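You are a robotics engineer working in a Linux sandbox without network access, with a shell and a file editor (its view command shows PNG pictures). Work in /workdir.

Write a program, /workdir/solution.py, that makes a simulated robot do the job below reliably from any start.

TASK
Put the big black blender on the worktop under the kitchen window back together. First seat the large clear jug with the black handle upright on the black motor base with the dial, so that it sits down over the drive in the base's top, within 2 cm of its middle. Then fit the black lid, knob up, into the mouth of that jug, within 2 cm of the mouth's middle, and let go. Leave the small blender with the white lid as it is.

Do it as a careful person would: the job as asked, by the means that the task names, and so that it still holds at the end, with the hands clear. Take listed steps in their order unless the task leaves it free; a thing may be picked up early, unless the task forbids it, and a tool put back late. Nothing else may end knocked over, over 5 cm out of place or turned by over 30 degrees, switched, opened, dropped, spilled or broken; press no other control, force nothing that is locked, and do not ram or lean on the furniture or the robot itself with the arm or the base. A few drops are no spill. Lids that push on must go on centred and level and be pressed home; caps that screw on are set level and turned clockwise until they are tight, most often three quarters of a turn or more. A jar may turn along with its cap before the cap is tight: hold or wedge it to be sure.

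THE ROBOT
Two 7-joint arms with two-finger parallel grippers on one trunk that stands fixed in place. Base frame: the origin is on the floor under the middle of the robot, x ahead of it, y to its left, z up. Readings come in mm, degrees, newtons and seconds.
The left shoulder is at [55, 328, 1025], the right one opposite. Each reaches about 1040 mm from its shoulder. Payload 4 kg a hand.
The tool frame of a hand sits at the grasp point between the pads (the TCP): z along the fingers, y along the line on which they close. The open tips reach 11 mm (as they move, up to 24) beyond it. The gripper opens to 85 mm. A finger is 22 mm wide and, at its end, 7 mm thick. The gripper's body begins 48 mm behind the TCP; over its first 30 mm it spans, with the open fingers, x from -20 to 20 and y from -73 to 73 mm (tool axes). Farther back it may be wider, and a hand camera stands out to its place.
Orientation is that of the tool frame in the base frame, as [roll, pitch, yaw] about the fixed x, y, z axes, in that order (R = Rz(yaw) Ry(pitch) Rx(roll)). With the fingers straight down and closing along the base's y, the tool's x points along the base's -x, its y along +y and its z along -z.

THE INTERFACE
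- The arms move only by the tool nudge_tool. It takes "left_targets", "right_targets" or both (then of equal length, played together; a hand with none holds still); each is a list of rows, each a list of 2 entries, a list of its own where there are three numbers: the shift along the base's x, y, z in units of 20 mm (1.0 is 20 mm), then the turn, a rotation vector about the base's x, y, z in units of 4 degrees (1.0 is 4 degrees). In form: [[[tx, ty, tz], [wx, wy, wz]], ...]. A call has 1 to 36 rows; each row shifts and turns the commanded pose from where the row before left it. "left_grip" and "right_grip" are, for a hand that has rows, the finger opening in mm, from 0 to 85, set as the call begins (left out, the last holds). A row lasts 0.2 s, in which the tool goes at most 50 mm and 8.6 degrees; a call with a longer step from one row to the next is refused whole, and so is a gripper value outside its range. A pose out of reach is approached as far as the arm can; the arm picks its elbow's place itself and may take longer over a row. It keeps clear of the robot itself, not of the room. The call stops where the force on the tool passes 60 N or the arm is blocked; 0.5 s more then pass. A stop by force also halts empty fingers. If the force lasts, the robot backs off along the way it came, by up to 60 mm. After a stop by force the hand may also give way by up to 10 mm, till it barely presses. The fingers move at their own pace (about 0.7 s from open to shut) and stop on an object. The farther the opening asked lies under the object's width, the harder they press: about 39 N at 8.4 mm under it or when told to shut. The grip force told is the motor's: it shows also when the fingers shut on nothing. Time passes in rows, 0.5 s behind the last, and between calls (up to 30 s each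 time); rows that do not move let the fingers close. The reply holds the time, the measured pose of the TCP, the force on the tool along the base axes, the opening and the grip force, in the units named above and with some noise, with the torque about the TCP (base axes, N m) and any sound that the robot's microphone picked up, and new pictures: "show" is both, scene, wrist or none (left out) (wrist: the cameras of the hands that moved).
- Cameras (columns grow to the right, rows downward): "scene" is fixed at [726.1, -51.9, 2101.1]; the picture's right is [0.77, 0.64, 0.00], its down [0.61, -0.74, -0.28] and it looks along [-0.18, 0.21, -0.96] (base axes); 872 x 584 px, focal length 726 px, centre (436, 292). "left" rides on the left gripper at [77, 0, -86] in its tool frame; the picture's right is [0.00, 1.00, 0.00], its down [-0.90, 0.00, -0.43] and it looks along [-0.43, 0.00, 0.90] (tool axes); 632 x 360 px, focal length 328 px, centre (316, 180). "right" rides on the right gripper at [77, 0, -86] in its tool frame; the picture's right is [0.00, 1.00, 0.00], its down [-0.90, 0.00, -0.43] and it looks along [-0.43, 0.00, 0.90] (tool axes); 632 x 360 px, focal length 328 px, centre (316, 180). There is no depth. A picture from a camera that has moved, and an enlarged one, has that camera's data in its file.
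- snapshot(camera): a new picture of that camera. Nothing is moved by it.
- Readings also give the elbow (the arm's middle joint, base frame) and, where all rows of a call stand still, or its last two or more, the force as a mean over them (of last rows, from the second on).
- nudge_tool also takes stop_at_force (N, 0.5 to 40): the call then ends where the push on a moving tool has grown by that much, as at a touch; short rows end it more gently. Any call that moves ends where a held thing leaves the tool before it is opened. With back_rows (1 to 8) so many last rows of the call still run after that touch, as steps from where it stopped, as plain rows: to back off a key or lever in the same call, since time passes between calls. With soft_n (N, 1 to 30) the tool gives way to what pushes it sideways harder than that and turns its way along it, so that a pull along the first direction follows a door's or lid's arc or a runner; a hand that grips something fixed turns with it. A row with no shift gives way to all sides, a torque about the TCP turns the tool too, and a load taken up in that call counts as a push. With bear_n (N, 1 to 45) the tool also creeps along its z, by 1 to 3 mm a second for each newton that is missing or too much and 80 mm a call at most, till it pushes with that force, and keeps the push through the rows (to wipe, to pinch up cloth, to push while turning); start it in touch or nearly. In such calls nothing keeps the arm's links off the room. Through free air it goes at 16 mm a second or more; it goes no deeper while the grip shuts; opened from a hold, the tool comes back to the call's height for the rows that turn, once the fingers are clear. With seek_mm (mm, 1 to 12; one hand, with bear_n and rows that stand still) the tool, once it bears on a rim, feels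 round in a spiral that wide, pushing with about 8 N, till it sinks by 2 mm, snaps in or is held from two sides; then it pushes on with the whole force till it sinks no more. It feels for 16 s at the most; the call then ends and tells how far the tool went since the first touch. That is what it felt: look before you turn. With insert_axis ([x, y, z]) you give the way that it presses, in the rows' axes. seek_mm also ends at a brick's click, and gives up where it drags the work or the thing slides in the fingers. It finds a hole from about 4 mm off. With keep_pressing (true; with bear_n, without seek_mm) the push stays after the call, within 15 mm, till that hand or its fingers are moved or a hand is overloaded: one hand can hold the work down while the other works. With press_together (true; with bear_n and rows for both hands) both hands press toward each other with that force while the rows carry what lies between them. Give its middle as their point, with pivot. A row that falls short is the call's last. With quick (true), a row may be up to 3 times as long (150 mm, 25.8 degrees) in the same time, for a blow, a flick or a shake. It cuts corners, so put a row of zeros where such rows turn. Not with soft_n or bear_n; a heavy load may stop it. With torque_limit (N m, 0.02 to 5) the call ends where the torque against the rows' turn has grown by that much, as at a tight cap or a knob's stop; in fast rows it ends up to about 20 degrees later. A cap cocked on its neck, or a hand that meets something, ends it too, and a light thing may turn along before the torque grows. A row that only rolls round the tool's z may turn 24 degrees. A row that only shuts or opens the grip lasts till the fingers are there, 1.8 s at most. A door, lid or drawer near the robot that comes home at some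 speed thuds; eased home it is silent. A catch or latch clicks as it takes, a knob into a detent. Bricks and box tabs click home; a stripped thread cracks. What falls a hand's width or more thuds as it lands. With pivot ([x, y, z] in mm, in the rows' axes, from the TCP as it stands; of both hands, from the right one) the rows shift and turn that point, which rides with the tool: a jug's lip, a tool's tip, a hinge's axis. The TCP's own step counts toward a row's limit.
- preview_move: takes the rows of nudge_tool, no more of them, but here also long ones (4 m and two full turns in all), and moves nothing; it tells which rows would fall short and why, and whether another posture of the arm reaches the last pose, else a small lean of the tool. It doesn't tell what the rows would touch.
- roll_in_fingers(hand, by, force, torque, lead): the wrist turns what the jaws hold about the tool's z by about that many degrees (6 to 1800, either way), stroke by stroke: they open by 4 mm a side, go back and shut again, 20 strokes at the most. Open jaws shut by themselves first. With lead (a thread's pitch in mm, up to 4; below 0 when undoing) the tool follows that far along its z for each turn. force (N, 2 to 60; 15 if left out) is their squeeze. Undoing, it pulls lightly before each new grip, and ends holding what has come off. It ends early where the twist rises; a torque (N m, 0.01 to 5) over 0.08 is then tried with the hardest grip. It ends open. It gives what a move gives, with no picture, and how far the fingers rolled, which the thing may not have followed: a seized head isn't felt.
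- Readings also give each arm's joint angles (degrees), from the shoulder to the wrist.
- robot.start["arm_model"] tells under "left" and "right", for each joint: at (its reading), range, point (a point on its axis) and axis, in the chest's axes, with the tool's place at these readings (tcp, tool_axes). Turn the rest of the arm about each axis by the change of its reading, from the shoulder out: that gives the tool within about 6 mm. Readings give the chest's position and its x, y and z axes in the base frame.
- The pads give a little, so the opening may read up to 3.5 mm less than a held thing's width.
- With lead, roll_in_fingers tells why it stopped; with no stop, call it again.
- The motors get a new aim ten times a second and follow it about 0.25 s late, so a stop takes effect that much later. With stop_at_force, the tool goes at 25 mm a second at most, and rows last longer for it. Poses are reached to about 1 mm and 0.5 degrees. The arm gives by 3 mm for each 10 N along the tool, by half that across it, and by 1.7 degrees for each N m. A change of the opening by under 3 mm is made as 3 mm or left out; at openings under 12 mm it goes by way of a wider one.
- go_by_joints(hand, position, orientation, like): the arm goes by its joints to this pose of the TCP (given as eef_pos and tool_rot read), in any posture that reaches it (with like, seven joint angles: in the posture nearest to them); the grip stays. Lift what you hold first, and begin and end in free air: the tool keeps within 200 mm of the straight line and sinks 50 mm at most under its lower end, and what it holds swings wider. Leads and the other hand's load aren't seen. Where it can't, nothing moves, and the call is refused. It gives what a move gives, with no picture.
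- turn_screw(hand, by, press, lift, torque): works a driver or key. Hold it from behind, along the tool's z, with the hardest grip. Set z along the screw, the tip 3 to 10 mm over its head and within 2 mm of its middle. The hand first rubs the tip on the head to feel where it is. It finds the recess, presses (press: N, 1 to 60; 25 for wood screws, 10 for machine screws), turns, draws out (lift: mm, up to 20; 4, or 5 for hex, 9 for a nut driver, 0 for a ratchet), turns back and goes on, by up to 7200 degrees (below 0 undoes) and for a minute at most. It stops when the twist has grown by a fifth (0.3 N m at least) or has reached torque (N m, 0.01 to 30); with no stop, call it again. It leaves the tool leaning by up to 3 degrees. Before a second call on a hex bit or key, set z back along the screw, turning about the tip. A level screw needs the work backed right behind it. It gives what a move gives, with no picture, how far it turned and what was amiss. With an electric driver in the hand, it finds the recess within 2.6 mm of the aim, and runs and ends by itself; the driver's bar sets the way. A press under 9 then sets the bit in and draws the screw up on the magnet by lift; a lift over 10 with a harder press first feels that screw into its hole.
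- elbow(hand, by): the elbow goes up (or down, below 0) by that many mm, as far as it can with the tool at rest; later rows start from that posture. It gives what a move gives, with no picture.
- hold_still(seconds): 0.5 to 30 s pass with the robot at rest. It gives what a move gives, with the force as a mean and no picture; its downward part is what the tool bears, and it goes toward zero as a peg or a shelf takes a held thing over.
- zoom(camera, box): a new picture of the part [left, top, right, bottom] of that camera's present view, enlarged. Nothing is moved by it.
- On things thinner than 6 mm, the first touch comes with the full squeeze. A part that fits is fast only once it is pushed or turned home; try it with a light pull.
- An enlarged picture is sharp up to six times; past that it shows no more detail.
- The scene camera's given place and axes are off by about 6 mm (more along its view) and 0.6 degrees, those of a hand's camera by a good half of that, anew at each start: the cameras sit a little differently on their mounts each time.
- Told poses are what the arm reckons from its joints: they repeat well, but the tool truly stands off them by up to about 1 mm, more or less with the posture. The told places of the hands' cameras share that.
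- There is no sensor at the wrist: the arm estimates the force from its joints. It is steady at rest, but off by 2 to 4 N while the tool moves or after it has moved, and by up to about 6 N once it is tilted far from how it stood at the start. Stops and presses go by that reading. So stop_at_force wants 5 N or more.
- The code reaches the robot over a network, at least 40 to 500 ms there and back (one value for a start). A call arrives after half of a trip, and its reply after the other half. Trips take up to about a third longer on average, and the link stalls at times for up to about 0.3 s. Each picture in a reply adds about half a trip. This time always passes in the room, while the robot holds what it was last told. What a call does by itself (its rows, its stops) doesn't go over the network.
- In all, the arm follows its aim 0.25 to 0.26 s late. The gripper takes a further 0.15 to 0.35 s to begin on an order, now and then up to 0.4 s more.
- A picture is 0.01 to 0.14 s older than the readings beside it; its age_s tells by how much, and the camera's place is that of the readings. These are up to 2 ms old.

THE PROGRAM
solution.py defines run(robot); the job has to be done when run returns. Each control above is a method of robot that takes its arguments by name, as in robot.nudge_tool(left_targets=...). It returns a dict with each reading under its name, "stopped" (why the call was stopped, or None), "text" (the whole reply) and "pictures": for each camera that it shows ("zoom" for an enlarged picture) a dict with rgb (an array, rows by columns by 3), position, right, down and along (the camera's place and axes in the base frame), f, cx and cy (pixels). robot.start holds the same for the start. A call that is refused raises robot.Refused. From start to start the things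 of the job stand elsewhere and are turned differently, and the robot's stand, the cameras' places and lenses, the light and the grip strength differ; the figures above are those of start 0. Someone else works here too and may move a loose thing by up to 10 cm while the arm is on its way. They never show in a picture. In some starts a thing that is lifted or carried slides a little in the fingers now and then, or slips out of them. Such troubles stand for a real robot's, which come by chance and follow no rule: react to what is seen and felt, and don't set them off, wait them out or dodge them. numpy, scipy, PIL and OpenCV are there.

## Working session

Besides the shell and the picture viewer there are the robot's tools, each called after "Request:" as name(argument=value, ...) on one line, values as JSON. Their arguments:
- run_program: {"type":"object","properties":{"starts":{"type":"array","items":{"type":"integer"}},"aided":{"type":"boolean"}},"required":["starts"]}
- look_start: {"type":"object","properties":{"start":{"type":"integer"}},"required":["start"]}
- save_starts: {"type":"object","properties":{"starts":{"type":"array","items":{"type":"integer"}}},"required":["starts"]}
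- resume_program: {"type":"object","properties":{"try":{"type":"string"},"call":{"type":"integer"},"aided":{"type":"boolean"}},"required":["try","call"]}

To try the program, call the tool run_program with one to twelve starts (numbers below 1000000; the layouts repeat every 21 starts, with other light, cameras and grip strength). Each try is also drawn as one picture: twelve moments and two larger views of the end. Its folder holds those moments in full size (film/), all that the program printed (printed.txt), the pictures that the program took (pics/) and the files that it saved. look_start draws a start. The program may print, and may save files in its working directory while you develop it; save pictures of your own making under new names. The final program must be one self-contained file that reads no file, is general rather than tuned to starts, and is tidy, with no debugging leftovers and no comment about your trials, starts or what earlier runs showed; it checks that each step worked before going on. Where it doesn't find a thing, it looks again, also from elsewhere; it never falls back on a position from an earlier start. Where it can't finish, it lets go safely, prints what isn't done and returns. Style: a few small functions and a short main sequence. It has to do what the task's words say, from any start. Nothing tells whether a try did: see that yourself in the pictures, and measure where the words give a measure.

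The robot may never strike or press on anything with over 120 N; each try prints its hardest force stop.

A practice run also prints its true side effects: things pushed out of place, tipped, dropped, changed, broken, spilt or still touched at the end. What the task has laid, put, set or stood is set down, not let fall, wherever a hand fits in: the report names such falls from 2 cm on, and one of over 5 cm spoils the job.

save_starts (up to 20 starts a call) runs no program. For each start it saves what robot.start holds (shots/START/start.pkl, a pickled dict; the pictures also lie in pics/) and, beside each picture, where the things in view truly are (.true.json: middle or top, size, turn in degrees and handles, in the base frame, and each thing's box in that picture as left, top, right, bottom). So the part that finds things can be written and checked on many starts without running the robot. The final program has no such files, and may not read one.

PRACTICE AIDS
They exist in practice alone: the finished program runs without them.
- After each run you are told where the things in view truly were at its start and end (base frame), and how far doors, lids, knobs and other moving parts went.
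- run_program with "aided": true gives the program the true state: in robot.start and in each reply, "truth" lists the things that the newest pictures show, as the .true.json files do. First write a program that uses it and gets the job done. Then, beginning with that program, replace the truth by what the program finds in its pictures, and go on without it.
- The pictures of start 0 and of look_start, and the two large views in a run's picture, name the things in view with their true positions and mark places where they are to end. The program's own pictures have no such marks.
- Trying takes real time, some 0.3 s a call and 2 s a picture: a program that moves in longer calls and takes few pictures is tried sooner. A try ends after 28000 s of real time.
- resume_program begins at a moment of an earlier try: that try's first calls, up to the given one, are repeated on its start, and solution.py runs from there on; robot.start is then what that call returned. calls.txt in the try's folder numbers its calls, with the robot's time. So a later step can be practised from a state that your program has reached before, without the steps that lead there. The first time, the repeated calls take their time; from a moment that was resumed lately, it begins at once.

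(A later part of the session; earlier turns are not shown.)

```bash
cd /workdir && cp core.py core_v1.py && grep -v '^m ' runs/019_start2/out.txt | sed 's/  */ /g' | cut -c1-150; echo; sed 's/  */ /g' runs/019_start14/out.txt | cut -c1-150 | grep -v '^m .*\(close_in\|get_ready\|find\|carry\)'
```

```text
calib [ 0.4 -0.5 -6.5 0.1 -0.1 -0.2] sup 0.95
calib [-0.1 0.7 3.7 -0. -0.2 -0.2] sup 0.84
see 2 search motor base sup 0.89 true [ 680 425 1080] y-90 t0 err [-1.7 -1.2 -0. ] y-0.2 t0.0
see 3 search jug sup 0.72 true [436 298 925] y-90 t0 err [-1.1 -0.8 -0. ] y0.0 t0.0
see 4 close_in jug sup 0.85 true [436 298 925] y-90 t0 err [-1.2 0.3 -0. ] y0.1 t0.0
see 5 close_in jug sup 0.15 true [487 275 925] y-89 t0 err [-50.7 16.8 -0. ] y-3.9 t0.0
## Trying again: the jug is not where it was expected.
see 6 search jug sup 0.70 true [487 275 925] y-89 t0 err [-0.9 -0.9 0. ] y-0.2 t0.0
see 7 close_in jug sup 0.86 true [487 275 925] y-89 t0 err [-1.1 0.1 -0.1] y-0.4 t0.1
see 8 close_in jug sup 0.80 true [487 275 925] y-89 t0 err [-0.7 0.1 -0.2] y-0.4 t0.1
see 9 close_in jug sup 0.78 true [487 275 925] y-89 t0 err [-0. 0.2 -0.6] y-0.6 t0.1
see 10 close_in jug sup 0.87 true [487 275 925] y-89 t0 err [-1.2 -0.4 -0.3] y-0.3 t0.1
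see 11 place_jug motor base sup 0.76 true [ 680 425 1080] y-90 t0 err [-0.2 0.8 1.3] y-0.2 t0.1
see 12 watch_jug jug sup 0.99 true [ 700 377 1149] y-90 t2 err [2.6 0.8 0.8] y1.2 t1.5
see 13 watch_jug jug sup 0.90 true [ 686 385 1116] y-91 t0 err [3. 1. 0.6] y-0.8 t0.4
see 14 watch_jug jug sup 0.82 true [ 678 391 1097] y-90 t0 err [2.7 0.8 0.1] y-0.3 t0.1
see 15 watch_jug jug sup 0.95 true [ 676 424 1095] y-90 t0 err [2. 1. 1.6] y0.7 t1.1
see 16 watch_jug jug sup 0.96 true [ 678 425 1094] y-90 t1 err [2.2 1. 2.2] y0.4 t0.4
see 17 watch_jug jug sup 0.86 true [ 681 425 1081] y-91 t1 err [-0.9 0.8 1.5] y-0.5 t0.2
see 18 watch_jug jug sup 0.87 true [ 680 425 1080] y-89 t0 err [ 0.2 -0.4 1.1] y-1.5 t0.4
see 19 watch_jug jug sup 0.87 true [ 680 425 1080] y-89 t0 err [ 0.3 -0.3 1.6] y-1.3 t0.3
see 20 run jug sup 0.63 true [ 680 425 1080] y-89 t0 err [ 0.2 -1.9 0. ] y-0.7 t0.0
see 21 search lid sup 1.00 true [450 488 925] y89 t0 err [-1.3 -0.7 -0. ] y0.0 t0.0
see 22 close_in lid sup 0.98 true [450 488 925] y89 t0 err [-0.6 -1. -0.1] y0.2 t0.0
see 23 close_in lid sup 1.00 true [450 488 925] y89 t0 err [-0.2 -1. -0.2] y0.1 t0.0
see 24 close_in lid sup 1.00 true [450 488 925] y89 t0 err [-0.4 -1. -0.2] y0.0 t0.0
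see 25 watch_lid sup 1.00 true [451 488 950] y89 t0 err [-0.6 -0.7 -0.2] y-0.2 t0.7 slid [ 0.2 0.2 0.5 -0.4 -0.4 -0.3]
see 26 watch_lid sup 1.00 true [ 448 488 1135] y89 t1 err [-0.2 -0.9 -0. ] y-0.1 t0.7 slid [-0.4 0. -0.5 -0. 0.5 0.1]
see 27 watch_lid sup 1.00 true [ 431 378 1336] y91 t1 err [-1. -0.4 -0.7] y-0.6 t0.3 slid [-0.1 -0.1 -0. -0. 0.1 -0.1]
see 28 watch_lid sup 1.00 true [ 677 384 1336] y90 t0 err [-0.5 -0.4 -0.6] y0.2 t0.3 slid [ 0.1 0. 0.3 0. -0.2 0.1]
see 29 watch_lid sup 0.98 true [ 677 386 1331] y91 t1 err [-0.4 -0.9 -0.3] y-0.3 t0.4 slid [ 0.3 0. 0.3 0.1 -0.2 -0.1]
see 30 watch_lid sup 1.00 true [ 678 390 1321] y91 t5 err [-0.8 -0.7 -1. ] y-0.8 t5.6 slid [-0.3 -0.1 0.1 -0.1 -0.2 -0. ]
see 31 place_lid lid sup 0.91 true [ 681 425 1307] y91 t0 err [ 0.9 -0.7 -0.6] y0.3 t0.3
## The jug is seated on its base and the lid is in its mouth.

calib [ 3.5 0.2 -0.5 0.1 0.2 0.4] sup 0.96
calib [-1. 3.3 7.7 -0. -0.1 -0. ] sup 0.89
see 2 search motor base sup 0.85 true [ 730 425 1080] y-90 t0 err [0.4 1.7 0. ] y-0.1 t0.0
see 3 search jug sup 0.82 true [474 -76 925] y-90 t0 err [ 0.7 0.4 -0. ] y-0.2 t0.0
see 4 close_in jug sup 0.90 true [474 -76 925] y-90 t0 err [ 0.5 0. -0.2] y-0.2 t0.1
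see 5 close_in jug sup 0.82 true [474 -76 925] y-90 t0 err [ 0.2 0.1 -0.5] y0.0 t0.1
see 6 close_in jug sup 0.88 true [474 -76 925] y-90 t0 err [ 1.4 0.5 -0.6] y-0.5 t0.1
see 7 close_in jug sup 0.81 true [474 -76 925] y-90 t0 err [ 0.2 -0.5 -0.4] y-0.6 t0.1
m 82 r place_jug [ 332 50 1151] [-21 -22 -81 138 -38 -30 6] F [-1 -2 -2] w0 
m 88 r place_jug [ 574 384 1094] [ -99 -64 -141 67 -56 -38 15] F [-2 -4 -2] w0 
see 8 place_jug motor base sup 0.71 true [ 730 425 1080] y-90 t0 err [ 0.1 0.9 -0.5] y-0.1 t0.1
see 9 watch_jug jug sup 0.98 true [ 752 379 1149] y-90 t2 err [ 3.4 0.4 -0.8] y0.6 t2.1
m 94 l seat_jug [ 740 299 1325] [131 -28 100 102 136 45 -8] F [ 0 -1 -6] w20 
see 10 watch_jug jug sup 0.95 true [ 737 383 1115] y-94 t0 err [ 2.5 0.9 -0.7] y0.6 t0.6
m 97 l seat_jug [ 738 307 1308] [134 -28 103 104 135 49 -9] F [ 1 -2 -4] w20 
see 11 watch_jug jug sup 0.90 true [ 727 390 1096] y-90 t1 err [ 2.6 -0.5 -1.5] y-2.9 t1.1
m 100 l seat_jug [ 740 340 1306] [132 -28 104 104 137 51 -10] F [ 2 -4 -6] w21 
see 12 watch_jug jug sup 0.92 true [ 729 425 1096] y-88 t1 err [ 3.1 1. -0.1] y-0.2 t2.4
m 103 l seat_jug [ 744 344 1304] [130 -28 102 102 134 46 -8] F [ 0 -3 -6] w21 
see 13 watch_jug jug sup 0.96 true [ 728 425 1094] y-90 t1 err [2. 0.8 0.2] y0.8 t0.2
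m 107 l seat_jug [ 743 343 1291] [131 -29 103 104 136 48 -9] F [ 0 -3 -3] w22 STOP stopped in row 9 (left hand): the force on the tool changed by as m
see 14 watch_jug jug sup 0.84 true [ 732 425 1081] y-90 t0 err [-0.6 2. -0.5] y-0.1 t0.5
see 15 watch_jug jug sup 0.83 true [ 730 427 1080] y-90 t0 err [ 1.5 0.9 -0.3] y0.0 t0.4
m 115 l place_jug [ 685 337 1289] [116 -27 90 116 144 48 -20] F [ 0 -1 -1] w36 
see 16 watch_jug jug sup 0.84 true [ 729 429 1080] y-90 t0 err [0.7 0.5 0.1] y-0.5 t0.7
m 120 r place_jug [ 330 50 1149] [ -63 -2 -140 139 -55 -52 31] F [-1 -2 -3] w0 
m 127 r place_jug [ 280 -481 1280] [ 2 -50 30 113 -7 53 33] F [ 1 0 -2] w0 
m 129 l run [ 635 332 1329] [ 95 -22 69 118 134 43 -16] F [ 1 -2 0] w85 
m 134 l view_from_front [ 578 320 1370] [103 6 82 81 55 64 -69] F [ 2 -2 0] w85 
see 17 run jug sup 0.74 true [ 729 429 1080] y-90 t0 err [-1. -0.7 -0. ] y-0.4 t0.0
m 137 l withdraw [ 544 296 1387] [118 0 80 80 65 78 -74] F [ 1 -2 -2] w85 
m 141 l withdraw [ 330 380 1330] [ 83 -47 3 102 61 100 -55] F [ 0 -1 -1] w85 
see 18 search lid sup 1.00 true [481 346 925] y51 t0 err [-0.1 0.9 0. ] y0.2 t0.0
m 155 l take_lid [ 480 345 1184] [-114 -53 -86 73 3 87 -73] F [ 3 -2 2] w60 
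see 19 close_in lid sup 0.98 true [481 346 925] y51 t0 err [ 0.6 -0.7 -0. ] y0.2 t0.0
see 20 close_in lid sup 1.00 true [481 346 925] y51 t0 err [ 0.8 -0.5 -0.1] y0.1 t0.0
see 21 close_in lid sup 1.00 true [481 346 925] y51 t0 err [ 0.7 -0.3 -0.3] y0.2 t0.0
m 168 l take_lid [482 342 990] [-112 -68 -95 92 -8 70 -84] F [ 5 -3 -1] w36 
see 22 watch_lid sup 1.00 true [481 346 950] y51 t0 err [ 0.6 -0.3 -0.7] y-0.1 t0.5 slid [-0.4 0.1 -0.1 -0.5 0.1 -0.3]
see 23 watch_lid sup 0.99 true [ 480 347 1136] y51 t1 err [ 0.6 -0.2 -0.8] y0.2 t0.2 slid [ 0.6 -0. 0.2 0. -0. 0.1]
see 24 watch_lid sup 0.98 true [ 476 385 1333] y-3 t3 err [-0.5 -0.9 0.5] y-0.2 t2.8 slid [-3. -0.2 -1.6 -1.1 1.1 3.8]
see 25 watch_lid sup 0.99 true [ 724 388 1335] y-2 t3 err [-0.6 0.3 0.3] y-0.1 t2.6 slid [ 0.8 -0.1 -0. -0.3 -1.9 2. ]
m 183 l insert_lid [ 722 389 1372] [-144 -34 -112 40 -5 68 -36] F [ 2 -3 -1] w36 
see 26 watch_lid sup 1.00 true [ 724 390 1331] y0 t1 err [-0.8 -0. -0.4] y-0.5 t0.6 slid [-0.1 0.1 -0.1 -0.3 0.2 -0.1]
m 186 l insert_lid [ 726 395 1361] [-153 -36 -116 31 -11 76 -35] F [ 4 -2 0] w36 
see 27 watch_lid sup 0.96 true [ 726 395 1320] y0 t6 err [ 0.1 0.2 -0.5] y-0.4 t6.3 slid [ 0.3 -0. 1.5 0. -0.7 -0.1]
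m 190 l insert_lid [ 725 422 1359] [-152 -34 -115 36 -11 71 -33] F [ 3 -2 -2] w36 
m 192 l insert_lid [ 730 432 1357] [-154 -34 -116 36 -12 71 -32] F [ 3 -2 -1] w36 
m 194 l insert_lid [ 728 428 1353] [-146 -33 -113 46 -6 62 -34] F [ 3 -3 1] w36 
m 196 l insert_lid [ 726 427 1348] [-144 -33 -112 49 -5 59 -35] F [ 4 -2 7] w36 
m 201 l place_lid [ 694 397 1367] [-137 -31 -108 49 -2 63 -36] F [ 4 -1 -1] w50 
m 203 l view_from_front [ 578 320 1370] [-87 -24 -80 78 19 50 -46] F [ 3 -3 -2] w50 
see 28 place_lid lid sup 0.91 true [ 728 428 1307] y0 t0 err [0.5 0.5 0. ] y1.1 t0.4
## The jug is seated on its base and the lid is in its mouth.
m 206 l withdraw [ 543 296 1386] [-78 -25 -74 77 20 56 -47] F [ 5 -2 -2] w50 
m 210 l withdraw [ 329 380 1330] [ -2 -40 10 102 -5 60 13] F [-1 -2 0] w85 
```

```bash
cd /workdir && wc -l core.py dev.py && cat core.py
```

```text
  599 core.py
   70 dev.py
  669 total
"""Put the big blender together: the jug onto its motor base, then the lid into the jug.

The left hand does the work; the right hand's camera watches the jug's foot while it is seated.
Things are found by fitting the outlines of their black parts to the hand cameras' pictures.
Lengths are in mm, angles in degrees, and poses are 4 x 4 matrices in the robot's base frame.
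"""
from collections import namedtuple

import cv2
import numpy as np
from numpy.linalg import inv, norm
from scipy.spatial.transform import Rotation

SAME = np.eye(4)


class Setback(Exception):
    """A step did not work."""


# ---------------------------------------------------------------- geometry

def frame(position=(0, 0, 0), yaw=0, pitch=0, roll=0):
    pose = np.eye(4)
    pose[:3, :3] = Rotation.from_euler('xyz', [roll, pitch, yaw], degrees=True).as_matrix()
    pose[:3, 3] = position
    return pose


def pointing(position, azimuth, down):
    """Tool pose with the camera on top and the fingers pointing `down` degrees below level."""
    return frame(position, azimuth, down - 90, 180)


def apply(pose, points):
    return points @ pose[:3, :3].T + pose[:3, 3]


def raised(pose, height):
    return frame([0, 0, height]) @ pose


def backed(tool, distance):
    return tool @ frame([0, 0, -distance])


def yaw_of(pose):
    return np.degrees(np.arctan2(pose[1, 0], pose[0, 0]))


def nearest_quarter(angle):
    return 90 * round(angle / 90)


def offset(pose, goal):
    """How far a pose is from its goal: sideways, in height and in tilt."""
    rest = inv(goal) @ pose
    return norm(rest[:2, 3]), rest[2, 3], np.degrees(np.arccos(min(rest[2, 2], 1)))


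def grid(*axes):
    return np.stack(np.meshgrid(*axes, indexing='ij'), -1).reshape(-1, len(axes))


# ---------------------------------------------------------------- shapes: each part is a stack of rings

def loft(profile, power=4):
    """Rounded squares, given as (half width, height)."""
    angles = np.arange(32) * np.pi / 16
    ring = np.c_[np.cos(angles), np.sin(angles)]
    ring /= norm(ring, power, axis=1)[:, None]
    return np.array([np.c_[ring * half, np.full(32, z)] for half, z in profile])


def tube(path, radius):
    """A round bar along a path of (x, z)."""
    path = np.insert(np.array(path, float), 1, 0, axis=1)
    legs = np.diff(path, axis=0)
    legs /= norm(legs, axis=1)[:, None]
    across = np.cross(np.r_[legs[:1], legs[:-1] + legs[1:], legs[-1:]], [0, 1, 0])
    across /= norm(across, axis=1)[:, None]
    angles = np.arange(12)[:, None] * np.pi / 6
    return path[:, None] + radius * (np.cos(angles) * [0, 1, 0] + np.sin(angles) * across[:, None])


def block(pose, x, y, height):
    """A box with these half widths; with no height it is a flat patch."""
    ring = np.array([[x, y], [-x, y], [-x, -y], [x, -y]])
    return apply(pose, np.array([np.c_[ring * k, np.full(4, z)] for k, z in ((1, 0), (1, height), (0, height))]))


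# Origins: the middle of the base's top, of the jug's foot (x towards the handle) and of the lid's underside.
Thing = namedtuple('Thing', 'name parts height yaws')
WORKTOP, SEAT, MOUTH = 925, 1080, 227
BASE = Thing('motor base', [loft([(86.2, -156.8), (82.9, -91), (80.5, -60), (79.1, -36.8), (69.2, 0.2), (0, 0.2)], 4.77)]
             + [block(frame(yaw=a) @ frame([63.5, 0, 0]), 4.5, 11.3, 6.5) for a in (0, 90, 180, 270)],
             SEAT, (-15, 0, 15))
JUG = Thing('jug', [tube([(66.2, 216.4), (100.3, 209), (107.4, 202.6), (109.6, 194.7), (104.2, 88.2),
                          (102.9, 84.6), (99.2, 79.6), (58.4, 58.4)], 9.25), loft([(55, 0), (56, 15.8)])],
            WORKTOP, range(-130, -49, 8))
LID = Thing('lid', [loft([(0, 6.7), (69.3, 6.7), (69.5, 16.5), (0, 16.5)])], WORKTOP, range(0, 90, 10))
PAD_STRIPS = [block(frame([11, y, -9.2], pitch=90), 17.25, 2.6, 0) for y in (-46.86, 46.86)]
STANDING = (8, 8, 0.3, 0.1, 0.1, 6)


# ---------------------------------------------------------------- seeing

class View:
    """A picture, the pose of its camera, and which of its pixels are free of known things in the way."""

    def __init__(self, picture, mount=SAME):
        self.grey = cv2.GaussianBlur(np.float32(picture['rgb'].max(2)), (0, 0), 0.7)
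        self.free = np.pad(np.ones(np.subtract(self.grey.shape, 8), np.uint8), 4)
        self.pose = np.r_[np.transpose([picture[k] for k in ('right', 'down', 'along', 'position')]), SAME[3:]] @ mount
        self.f, self.centre = picture['f'], np.array([picture['cx'], picture['cy']]) - 0.5

    def project(self, points, pose=SAME):
        seen = apply(inv(self.pose) @ pose, points)
        return self.centre + self.f * seen[..., :2] / np.maximum(seen[..., 2:], 1)

    def hide(self, corners, pose):
        cv2.fillConvexPoly(self.free, cv2.convexHull(np.int32(self.project(np.array(corners), pose))), 0)


def sample(image, pixels):
    return cv2.remap(image, np.float32(pixels).reshape(len(pixels), -1, 2), None,
                     cv2.INTER_LINEAR).reshape(pixels.shape[:-1])


def contour(part, eye):
    """The directed edges that bound the faces of a part which are turned to the eye."""
    onward = np.roll(part, -1, 1)
    normals = np.cross(onward[1:] - part[:-1], part[1:] - onward[:-1])
    front = np.int8(np.sum(normals * (eye - part[:-1]), 2) > 1e-6)
    rings = np.diff(front, axis=0, prepend=0, append=0), part, onward
    seams = np.roll(front, 1, 1) - front, part[:-1], part[1:]
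    return np.concatenate([np.stack([a[side == k], b[side == k]][::k], 1)
                           for k in (1, -1) for side, a, b in (rings, seams)])


def outline(view, parts, pose, spacing):
    """Points on the parts' outline, so many pixels apart, and the outward direction in the picture at each."""
    edges = np.concatenate([contour(part, (inv(pose) @ view.pose)[:3, 3]) for part in parts])
    steps = np.diff(view.project(edges, pose), axis=1)[:, 0]
    lengths = norm(steps, axis=1).clip(1e-6, 700)
    along = np.linspace(0, lengths.sum(), int(lengths.sum() / spacing) + 3)[1:-1]
    i = np.searchsorted(lengths.cumsum(), along)
    rest = ((lengths.cumsum()[i] - along) / lengths[i])[:, None]
    return edges[i, 0] * rest + edges[i, 1] * (1 - rest), steps[i, ::-1] * [-1, 1] / lengths[i, None]


def best_shift(view, parts, pose, reach, dark=1):
    """Shift the pose, within reach along x, y and z, to where its outline has the most contrast."""
    step = 3 * norm(apply(pose, parts[0]).mean((0, 1)) - view.pose[:3, 3]) / view.f
    shifts = grid(*[step * np.arange(-n, n + 1) for n in np.ceil(np.divide(reach, step)).clip(0, 15)])
    points, outward = outline(view, parts, pose, 7)
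    pixels = view.project(apply(pose, points) + shifts[:, None])
    light, shade = (sample(view.grey, pixels + 2.5 * k * outward) for k in (dark, -dark))
    scores = np.mean(((light - shade) / (light + shade + 10)).clip(-0.1, 0.3) * sample(view.free, pixels), 1)
    return frame(shifts[scores.argmax()]) @ pose, scores.max()


def find_edges(view, pixels, outward, span):
    """The distance from each pixel to the best dark-to-light edge across it, and that edge's strength."""
    across = np.arange(-span - 3, span + 3.1, 0.5)
    grey = sample(view.grey, pixels[:, None] + across[:, None] * outward[:, None])
    strength = (grey[:, 8:-4] - grey[:, 4:-8]) / (grey[:, :-12] + 15) * np.exp(-0.5 * (across[6:-6] / span) ** 2)
    near = strength.argmax(1)[:, None] + np.arange(3, 10)
    weight = (np.take_along_axis(grey, near + 1, 1) - np.take_along_axis(grey, near - 1, 1)).clip(1e-3) ** 2
    return np.average(across[near], 1, weight), strength.max(1)


def fit(view, parts, start, slack, dark=1):
    """Fit the outline to the picture's edges; slack is the doubt in x, y, z, roll, pitch and yaw.

    Returns the pose and the share of the outline in view that lies on an edge.
    """
    def moved(change):
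        return start @ frame(change[:3], *change[:2:-1])

    change, prior = np.zeros(6), np.diag(1 / np.square(slack))
    for span in (10, 6, 4, 3, 2, 2):
        points, outward = outline(view, parts, moved(change), 4)
        pixels = view.project(points, moved(change))
        free = sample(view.free, pixels) > 0
        if free.sum() < 30:
            return start, 0
        points, pixels, outward = points[free], pixels[free], dark * outward[free]
        miss, strength = find_edges(view, pixels, outward, span)
        slopes = 100 * np.stack([np.sum((view.project(points, moved(change + little)) - pixels) * outward, 1)
                                 for little in np.eye(6) / 100], 1)
        step = np.zeros(6)
        for scale in (1, 0.6, 0.4, 0.3):
            weighted = slopes.T * (strength / 0.25).clip(0, 1) / (1 + ((miss - slopes @ step) / scale / span) ** 2) ** 2
            step = np.linalg.solve(weighted @ slopes + prior, weighted @ miss - prior @ change)
        change += step
    return moved(change), np.mean((np.abs(miss - slopes @ step) < 1.2) & (strength > 0.06))


def locate(view, thing, guess, reach=(10, 10, 0), slack=STANDING):
    """The thing's pose near a guess."""
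    pose, support = fit(view, thing.parts, best_shift(view, thing.parts, guess, reach)[0], slack)
    if support < 0.45:
        raise Setback(f'the {thing.name} is not where it was expected')
    return pose


def search(view, thing, xs, ys):
    """The thing's most likely pose, standing anywhere between these limits, and its support."""
    tiles = grid(np.arange(xs[0] + 35, xs[1], 70), np.arange(ys[0] + 35, ys[1], 70), [thing.height])
    leads = [max((best_shift(view, thing.parts, frame(tile, yaw), (35, 35, 0)) for yaw in thing.yaws),
                 key=lambda lead: lead[1]) for tile in tiles]
    leads.sort(key=lambda lead: -lead[1])
    fits = [fit(view, thing.parts, pose, STANDING) for pose, _ in leads[:5]]
    return max(((pose, support * min(1, best_shift(view, thing.parts, pose, (0, 0, 0))[1] / 0.15))
                for pose, support in fits), key=lambda found: found[1])


# ---------------------------------------------------------------- the hands

class Hand:
    STILL = [[[0, 0, 0], [0, 0, 0]]]

    def __init__(self, robot, side):
        self.robot, self.side, self.reply, self.mount = robot, side, robot.start, SAME

    @property
    def pose(self):
        return frame(self.reply[self.side + '_eef_pos'], *self.reply[self.side + '_tool_rot'][::-1])

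    @property
    def width(self):
        return self.reply[self.side + '_grip_width']

    def play(self, rows, **options):
        """Run rows; False if they were stopped."""
        for i in range(0, len(rows), 36):
            self.reply = self.robot.nudge_tool(**{self.side + '_targets': rows[i:i + 36]}, **options)
            if self.reply['stopped']:
                return False
        return True

    def reach(self, goal, held=SAME, step=30, **options):
        """Take the tool, or what it holds, straight towards a pose; False if something stopped it."""
        start = self.pose @ held
        shift = goal[:3, 3] - start[:3, 3]
        turn = Rotation.from_matrix(goal[:3, :3] @ start[:3, :3].T).as_rotvec(degrees=True)
        count = int(max(norm(shift) / step, norm(turn) / min(step / 4, 6))) + 1
        lever = self.pose[:3, 3] - start[:3, 3]
        path = [shift * k + Rotation.from_rotvec(turn * k, degrees=True).apply(lever)
                for k in np.linspace(0, 1, count + 1)]
        return self.play([[(d / 20).tolist(), (turn / count / 4).tolist()] for d in np.diff(path, axis=0)], **options)

    def move(self, goal, held=SAME, step=30, **options):
        """The same, where the way has to be free."""
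        if not self.reach(goal, held, step, **options):
            raise Setback(f'the {self.side} hand was stopped: {self.reply["stopped"]}')
        if norm((self.pose @ held - goal)[:3, 3]) > 12:
            raise Setback(f'the {self.side} hand cannot get there')

    def creep(self, goal, held=SAME):
        self.move(goal, held, 5, stop_at_force=7)

    def lower(self, depth):
        """Go down until something bears the hand or its load."""
        self.reach(raised(self.pose, -depth), step=2.5, stop_at_force=7)

    def swing(self, goal, posture):
        try:
            self.reply = self.robot.go_by_joints(
                hand=self.side, position=goal[:3, 3].tolist(), like=posture,
                orientation=Rotation.from_matrix(goal[:3, :3]).as_euler('xyz', degrees=True).tolist())
        except self.robot.Refused:
            self.move(goal)

    def grip(self, width):
        self.play(self.STILL * 5, **{self.side + '_grip': width})

    def look(self):
        self.play(self.STILL, show='wrist')
        view = View(self.reply['pictures'][self.side], self.mount)
        gap, tip = self.width / 2, 24 - 13 * (self.width / 85) ** 2
        finger = 12, [(gap - 1, tip), (gap + 9, tip), (gap + 18, tip - 38), (gap - 1, -55)]
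        links = 20, [(gap + 2, tip - 45), (gap + 38, tip - 51), (0, -62), (gap / 2 + 55, -62)]
        for side in (1, -1):
            for half, corners in (finger, links):
                view.hide([(x, side * y, z) for x in (-half, half) for y, z in corners], self.pose)
        return view

    def calibrate(self):
        """Learn how the camera sits on its mount from the light strips on the open pads; True if they were clear."""
        self.grip(85)
        self.play(self.STILL, show='wrist')
        view = View(self.reply['pictures'][self.side])
        strips = [apply(inv(view.pose) @ self.pose, strip) for strip in PAD_STRIPS]
        guess, _ = best_shift(view, strips, view.pose, (12, 12, 12), dark=-1)
        pose, support = fit(view, strips, guess, (3, 3, 3, 0.3, 0.3, 0.3), dark=-1)
        if support > 0.6:
            self.mount = inv(pose) @ view.pose
        return support > 0.6


SHOULDER, NEAR, FAR = np.array([60, 330, 1025]), 268, 720
ELBOW_UP = [0, -30, 0, 105, 0, 50, 0]
PARKED = pointing([280, -480, 1280], 0, 25)
LOOKOUTS = [pointing([330, 380, 1330], 0, 32), pointing([340, 130, 1320], -8, 40), pointing([330, 250, 1330], 15, 45),
            pointing([360, 0, 1320], -20, 40), pointing([320, 470, 1320], -15, 42)]


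def wrist_of(tool):
    return backed(tool, 310)[:3, 3]


def stretch(tool):
    """How far the left wrist is from its shoulder; the arm can do NEAR to FAR."""
    return norm(wrist_of(tool) - SHOULDER)


def get_ready(left, right):
    for hand, station in ((left, LOOKOUTS[0]), (right, PARKED)):
        calibrated = hand.calibrate()
        hand.move(frame([270 - hand.pose[0, 3], 0, 1260 - hand.pose[2, 3]]) @ hand.pose)
        hand.swing(station, ELBOW_UP)
        if not calibrated and not hand.calibrate():
            print(f'The {hand.side} camera is used as it was told, without calibration.')


def find(left, thing, first, xs):
    """Look for a thing on the worktop, from one lookout after the other."""
    for lookout in np.roll(LOOKOUTS, -first, 0):
        left.move(lookout)
        pose, support = search(left.look(), thing, xs, (-230, 650))
        if support > 0.55:
            return pose
    raise Setback(f'the {thing.name} is not to be seen')


def close_in(left, thing, pose, stages):
    """Go through tool poses given in the thing's frame, looking at the thing anew from each."""
    for stage in stages:
        if norm((pose @ stage - left.pose)[:3, 3]) > 50:
            left.move(pose @ stage)
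        else:
            left.creep(pose @ stage)
        expected, pose = pose, locate(left.look(), thing, pose)
        if offset(pose, expected)[0] > (4 if stage is stages[-1] else 15):
            raise Setback(f'the {thing.name} has moved')
    return pose


def carry(left, route, held, least):
    for goal in route:
        left.move(goal, held, 22)
        if left.width < least:
            raise Setback('the hand lost its load')


def put_back(left, route, held, opening):
    """Take what is held back along a route and set it down at its end."""
    for goal in route:
        left.reach(goal, held, 15)
    left.lower(45)
    left.grip(opening)
    left.reach(backed(left.pose, 60), step=10)


def withdraw(left):
    """Leave whatever is between the open fingers and return to the first lookout."""
    if left.pose[0, 3] > 380 or left.pose[2, 3] < 1250:
        left.reach(backed(left.pose, 45), step=10)
        left.reach(raised(left.pose, max(0, 1300 - left.pose[2, 3])))
    left.reach(LOOKOUTS[0], left_grip=85)
    left.swing(LOOKOUTS[0], ELBOW_UP)


# ---------------------------------------------------------------- the jug

def handle_grasp(down):
    """One finger through the handle's loop and one above it, so that its top bar cannot fall out."""
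    return frame([88, 0, 211.7], pitch=12.3) @ frame(roll=-down) @ frame(yaw=5, roll=-90) @ frame([0, 0, 4])


def take_jug(left, base):
    """Grip the jug's handle; returns where the jug stands."""
    jug = find(left, JUG, 1, (330, base[0, 3] - 130))
    down = next((d for d in range(0, 40, 4)
                 if all(stretch(backed(jug @ handle_grasp(d), k)) > NEAR for k in (0, 45))), 40)
    left.grip(36)
    jug = close_in(left, JUG, jug, [raised(backed(handle_grasp(down + 20), 135), 45),
                                    backed(handle_grasp(down + 8), 90), backed(handle_grasp(down), 45),
                                    handle_grasp(down)])
    left.grip(0)
    if not 15 < left.width < 26:
        left.grip(36)
        raise Setback('the fingers missed the handle')
    return jug, handle_grasp(down)


def watch_jug(left, right, held, reach=8):
    """Where the jug is now, as the right camera sees it."""
    return locate(right.look(), JUG, left.pose @ held, (reach,) * 3, (6, 6, 6, 3, 3, 4))


def sits(jug, base):
    sideways, height, tilt = offset(jug, base)
    return sideways < 8 and abs(height) < 3 and tilt < 2.5


def seat_jug(left, right, base, held):
    """Bring the foot down between the lugs of the base, and open the fingers once it sits there."""
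    def over(*shift):
        return frame(shift) @ base @ frame(yaw=-90)

    held = inv(left.pose) @ watch_jug(left, right, held, 32)
    for shift in ((10, -40, 35), (0, -35, 16)):
        left.creep(over(*shift), held)
        held = inv(left.pose) @ watch_jug(left, right, held, 16)
    for _ in range(4):
        for _ in range(4):
            left.creep(over(0, 0, 14), held)
            held = inv(left.pose) @ watch_jug(left, right, held, 16)
            sideways, _, tilt = offset(left.pose @ held, over(0, 0, 14))
            if sideways < 1.2 and tilt < 1.5:
                break
        left.lower(22)
        jug = watch_jug(left, right, held)
        held = inv(left.pose) @ jug
        if sits(jug, base):
            left.grip(36)
            jug = watch_jug(left, right, held)
            if sits(jug, base):
                return jug
            left.grip(0)
        left.creep(raised(left.pose, 14 - offset(jug, base)[1]))
    raise Setback('the jug does not sit down on the base')


def place_jug(left, right, base):
    """Carry the jug over the small blender, beside the wall cabinet, and seat it. Returns its pose there."""
    jug, grasp = take_jug(left, base)
    held, (x, y, _) = inv(left.pose) @ jug, base[:3, 3]
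    route = [raised(jug, 25), frame([min(jug[0, 3], x - 240), jug[1, 3], SEAT + 35], yaw_of(jug)),
             frame([x - 240, y - 40, SEAT + 105], -90), frame([x + 20, y - 40, SEAT + 105], -90),
             frame([x + 20, y - 40, SEAT + 70], -90)]
    entry = pointing([330, 50, 1150], 35, 10)
    carry(left, route, held, 8)
    try:
        right.move(entry, right_grip=0)
        right.move(pointing([x - 240, y - 90, SEAT + 80], 30, -8) @ frame([-77, 0, 86]))
        seen_base = locate(right.look(), BASE, base, (20, 20, 3), (5, 5, 2, 0.15, 0.15, 3))
        seated = seat_jug(left, right, seen_base, held)
        left.reach(backed(seated @ grasp, 50), step=5)
        seated = watch_jug(left, right, inv(left.pose) @ seated)
    except Setback:
        right.reach(entry)
        put_back(left, [frame([x + 10, y - 35, SEAT + 16], -90)] + route[::-1], held, 36)
        raise
    finally:
        right.reach(entry)
        right.reach(PARKED)
    if not sits(seated, seen_base):
        raise Setback('the jug did not stay in its seat')
    return frame([*seated[:2, 3], SEAT], yaw_of(seated))


# ---------------------------------------------------------------- the lid

def knob_grasp(azimuth, down):
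    """The pads on the knob, with their tips just clear of the lid's plate."""
    height = 19.5 + 21 * np.sin(np.radians(down)) + 11 * np.cos(np.radians(down))
    return frame(yaw=azimuth) @ pointing([-3, 0, height], 0, down)


def plan_lid(lid, mouth):
    """The grasp, in the lid's frame, that the arm reaches best both here and at the mouth; None if there is none."""
    best, choice = -np.inf, None
    for down, azimuth, quarter in grid(range(20, 41, 5), range(32, 61, 2), range(0, 360, 90)):
        grasp = knob_grasp(azimuth + quarter, down)
        pick, place = lid @ grasp, raised(mouth, 12) @ knob_grasp(azimuth, down)
        heading = np.degrees(np.arctan2(pick[1, 2], pick[0, 2]))
        room = min(FAR - stretch(place), stretch(pick) - NEAR, mouth[0, 3] - 215 - wrist_of(pick)[0],
                   3 * (heading + 15), 3 * (100 - heading), 20)
        score = room - abs(down - 30) / 5 - abs(azimuth - 42) / 5
        if room > 0 and score > best:
            best, choice = score, grasp
    return choice


def watch_lid(left, held):
    """How the lid lies in the fingers now."""
    slid, support = fit(left.look(), [apply(held, part) for part in LID.parts], left.pose, (4, 1, 4, 2, 5, 2))
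    if left.width < 28 or support < 0.6:
        raise Setback('the lid is not securely in the fingers')
    return inv(left.pose) @ slid @ held


def take_lid(left, lid, grasp):
    """Grip the knob and lift the lid a little; returns its pose in the tool's frame."""
    left.grip(60)
    left.move(raised(lid @ grasp, 220))
    lid = close_in(left, LID, lid, [raised(backed(grasp, 50), 70), raised(grasp, 28), grasp])
    left.grip(0)
    held = inv(left.pose) @ lid
    left.move(raised(left.pose, 25), step=8)
    return held


def turn_lid(left, lid, mouth):
    """Turn the lid where it lies, so that one grasp serves both to lift and to fit it."""
    turn = 25 + yaw_of(mouth) - yaw_of(lid)
    turn -= nearest_quarter(turn)
    held = take_lid(left, lid, knob_grasp(65 - turn / 2 - yaw_of(lid), 50))
    put_back(left, [raised(lid, 15) @ frame(yaw=turn)], held, 60)


def insert_lid(left, mouth, held, bias):
    """Dip the plug's far corner into the mouth, slide it in under the cabinet, level it and press it home."""
    quarter = frame(yaw=nearest_quarter(yaw_of(inv(mouth) @ left.pose @ held)))
    for shift, lean in (((-4, -38, 24), 0), ((-4, -36, 13), 1)):
        left.creep(mouth @ frame(shift, 0, 2.5 * lean, -5 * lean) @ quarter, held)
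        held = watch_lid(left, held)
    for shift, lean in (((-3, -8, 11), 1), ((2, 2, 9), 1), ((1.5, 1.5, 5), 0)):
        left.reach(mouth @ frame(np.add(shift, bias), 0, 2.5 * lean, -5 * lean) @ quarter, held, 3, stop_at_force=7)
    left.reach(mouth @ frame([0, 0, -6]) @ quarter, held, 2, stop_at_force=9)
    return held


def view_from_front(left, mouth):
    """A picture of the jug's top, without what the wall cabinet hides."""
    left.move(mouth @ pointing([-150, -110, 63], 36, 22))
    view = left.look()
    view.hide(grid((-170, 200), (40, 200), (30, 60)), mouth)
    return view


def place_lid(left, jug):
    mouth = jug @ frame([0, 0, MOUTH], 90)
    lid = find(left, LID, 0, (330, mouth[0, 3] - 110))
    grasp = plan_lid(lid, mouth)
    if grasp is None:
        turn_lid(left, lid, mouth)
        raise Setback('the lid had to be turned first')
    held = watch_lid(left, take_lid(left, lid, grasp))
    heading = yaw_of(inv(mouth) @ frame(yaw=46) @ inv(frame(yaw=np.degrees(np.arctan2(grasp[1, 2], grasp[0, 2])))))
    quarter = frame(yaw=nearest_quarter(heading))
    route = [raised(lid, 25), raised(lid, 210), mouth @ frame([-250, -45, 28]) @ quarter,
             mouth @ frame([-4, -40, 28]) @ quarter]
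    for goal in route[1:]:
        carry(left, [goal], held, 28)
        held = watch_lid(left, held)
    for bias in ((0, 0, 0), (3, 3, 0), (-3, 2, 0), (2, -3, 0)):
        held = insert_lid(left, mouth, held, bias)
        grasp = inv(held)
        left.grip(50)
        left.reach(backed(left.pose, 50), step=10)
        lid = locate(view_from_front(left, mouth), LID, mouth @ quarter, (6, 6, 6), (4, 4, 4, 3, 3, 3))
        sideways, height, tilt = offset(lid, mouth)
        if sideways < 6 and abs(height) < 2.5 and tilt < 2:
            return
        left.move(backed(lid @ grasp, 50))
        left.creep(lid @ grasp)
        left.grip(0)
        held = inv(left.pose) @ lid
        left.reach(mouth @ frame([0, -2, 11], 0, 0, -5) @ quarter, held, 3, stop_at_force=7)
        left.reach(mouth @ frame([-4, -36, 13], 0, 0, -5) @ quarter, held, 3, stop_at_force=7)
    raise Setback('the lid does not go down into the mouth')


# ---------------------------------------------------------------- the job

def persist(left, step, tries):
    """Repeat a step, with the hand withdrawn in between, until it works."""
    for remaining in range(tries, 0, -1):
        try:
            return step()
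        except Setback as setback:
            if remaining == 1:
                raise
            print(f'Trying again: {setback}.')
            left.grip(max(36, min(60, left.width + 25)))
            withdraw(left)


def run(robot):
    left, right = Hand(robot, 'left'), Hand(robot, 'right')
    undone = 'the jug is not on its base and the lid is not on the jug'
    try:
        get_ready(left, right)
        base = find(left, BASE, 0, (590, 930))
        jug = persist(left, lambda: place_jug(left, right, base), 5)
        undone = 'the lid is not on the jug'
        left.move(raised(backed(left.pose, 50), 40), left_grip=85)
        jug = locate(view_from_front(left, jug @ frame([0, 0, MOUTH], 90)), JUG, jug, (5, 5, 0), (3, 3, 0.3, 0.1, 0.1, 0.5))
        withdraw(left)
        persist(left, lambda: place_lid(left, jug), 12)
        print('The jug is seated on its base and the lid is in its mouth.')
    except (Setback, robot.Refused) as setback:
        print(f'Not done: {undone} ({setback}).')
    withdraw(left)
```

```bash
cd /workdir && cat dev.py && ls && ls runs | tail -30
```

```text
# ======== development wrapper: logs only ========
import builtins, pickle, sys
np.set_printoptions(precision=1, suppress=True, linewidth=200)
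_OUT = open('out.txt', 'w'); _LOG = []; _KNOWN = {}; _STATE = {}
def _p(*a): builtins.print(*a, file=_OUT, flush=True)
def print(*a): builtins.print(*a); _p('##', *a)
def _six(T): return np.r_[T[:3, 3], Rotation.from_matrix(T[:3, :3]).as_euler('xyz', degrees=True)]
def _callers(): 
    f = sys._getframe(2); o = []
    while f and len(o) < 2:
        n = f.f_code.co_name
        if not n.startswith(('_', '<')) and n not in ('move', 'creep', 'reach', 'play', 'lower', 'grip'): o.append(n)
        f = f.f_back
    return o[0]
def _true(name):
    K = _KNOWN
    if name == 'jug':
        j = K['blender jug']; m = K['jug blender jug mouth']['top']
        src = np.array([[0, 0, 227], [108, 0, 141], [27.5, 0, 117.5]]); dst = np.array([m, j['handles'][0], j['centre']])
        if j['tilt'] <= 0: return frame([m[0], m[1], m[2] - 227], j['yaw'])
        R, _ = Rotation.align_vectors(dst - dst.mean(0), src - src.mean(0)); T = np.eye(4); T[:3, :3] = R.as_matrix(); T[:3, 3] = dst.mean(0) - R.apply(src.mean(0)); return T
    if name == 'lid': l = K['blender lid']; return frame(np.array(l['centre']) - [0, 0, 21], l['yaw'])
    b = K['jug blender base']; return frame(b['top'], b['yaw'])
def _err(name, T):
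    try: G = _true(name)
    except KeyError: return str(_six(T))
    t = _KNOWN['blender lid']['tilt'] if name == 'lid' else _KNOWN['blender jug']['tilt'] if name == 'jug' else 0
    c = np.array([0, 0, 21. if name == 'lid' else 0])
    return 'true %s y%.0f t%d err %s y%.1f t%.1f' % (np.round(G[:3, 3]).astype(int), yaw_of(G), t, apply(T, c) - apply(G, c), (yaw_of(T) - yaw_of(G) + 45) % 90 - 45, offset(T, SAME)[2])
_play = Hand.play
def _play2(self, rows, **o):
    ok = _play(self, rows, **o); r = self.reply
    for t in r.get('truth') or []: _KNOWN[t['name']] = t
    if 'show' in o:
        c = dict(r['pictures'][self.side]); c['png'] = cv2.imencode('.png', c.pop('rgb'))[1]
        _LOG.append(dict(tag='look', cam=self.side, view=c, known=dict(_KNOWN), tool=self.pose, width=self.width, mount=self.mount, calls=[], clock=r['clock']))
    elif rows[0] != Hand.STILL[0] or not ok:
        _p('m %.0f' % r['clock'], self.side[0], _callers(), np.round(self.pose[:3, 3]).astype(int), np.round(r[self.side + '_joint angles']).astype(int), 'F', np.round(r[self.side + '_force']).astype(int), 'w%.0f' % self.width, 'STOP ' + r['stopped'][:90] if not ok else '')
    for l in r['text'].split('\n'):
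        if 'reach' in l or 'sound' in l or 'heard' in l: _p('!!', l[:160])
    return ok
Hand.play = _play2
_fit = fit
def fit(view, parts, start, slack, dark=1):
    r = _fit(view, parts, start, slack, dark); _STATE['fit'] = r
    if dark < 0: _p('calib', _six(inv(r[0]) @ view.pose), 'sup %.2f' % r[1]); _LOG[-1]['tag'] = 'calib'
    return r
_locate = locate
def locate(view, thing, guess, reach=(10, 10, 0), slack=STANDING):
    who = _callers() if sys._getframe(1).f_code.co_name.startswith('_') else sys._getframe(1).f_code.co_name
    try: return _locate(view, thing, guess, reach, slack)
    finally:
        T, s = _STATE['fit']; _LOG[-1]['tag'] = who; _LOG[-1]['calls'].append((thing.name, guess, reach, slack, T, s))
        _p('see %d' % (len(_LOG) - 1), who, thing.name, 'sup %.2f' % s, _err(thing.name, T))
_search = search
def search(view, thing, xs, ys):
    T, s = _search(view, thing, xs, ys); _LOG[-1]['tag'] = 'search'; _LOG[-1]['calls'].append((thing.name, None, xs, ys, T, s))
    _p('see %d search' % (len(_LOG) - 1), thing.name, 'sup %.2f' % s, _err(thing.name, T)); return T, s
_watch_lid = watch_lid
def watch_lid(left, held, *a, **k):
    try: return _watch_lid(left, held, *a, **k)
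    finally:
        T, s = _STATE['fit']; _LOG[-1]['tag'] = 'watch_lid'; _LOG[-1]['calls'].append(('lid', left.pose @ held, None, None, T @ held, s))
        _p('see %d watch_lid sup %.2f' % (len(_LOG) - 1, s), _err('lid', T @ held), 'slid', _six(inv(left.pose) @ T))
_run = run
def run(robot):
    try: _run(robot)
    finally: pickle.dump(_LOG, open('log.pkl', 'wb'))
aid.py
aid2.py
aid3.py
aidlib.py
ba.pkl
ba.py
cat.py
core.py
core_v1.py
dev.py
ex1.py
ex10.py
ex11.py
ex2.py
ex3.py
ex4.py
ex5.py
ex6.py
ex7.py
ex8.py
ex9.py
k2.py
kin.py
lib.py
lv.py
mont.py
out.txt
pics
pr.sh
rectv.py
runs
shapes.py
shots
solution.py
start0
t1.py
t2.py
t3.py
t4.py
t5.py
t6.py
t7.py
t8.py
t9.py
tab.py
v
vis.py
vt.py
003_start0
004_start21
005_start0
006_start0
007_start0
008_start0
009_start0
010_start0
011_start0
012_start0
013_start3
014_start11
014_start19
014_start2
014_start5
015_start11
016_start0
016_start11
017_start11
018_start14
018_start2
019_start14
019_start2
```

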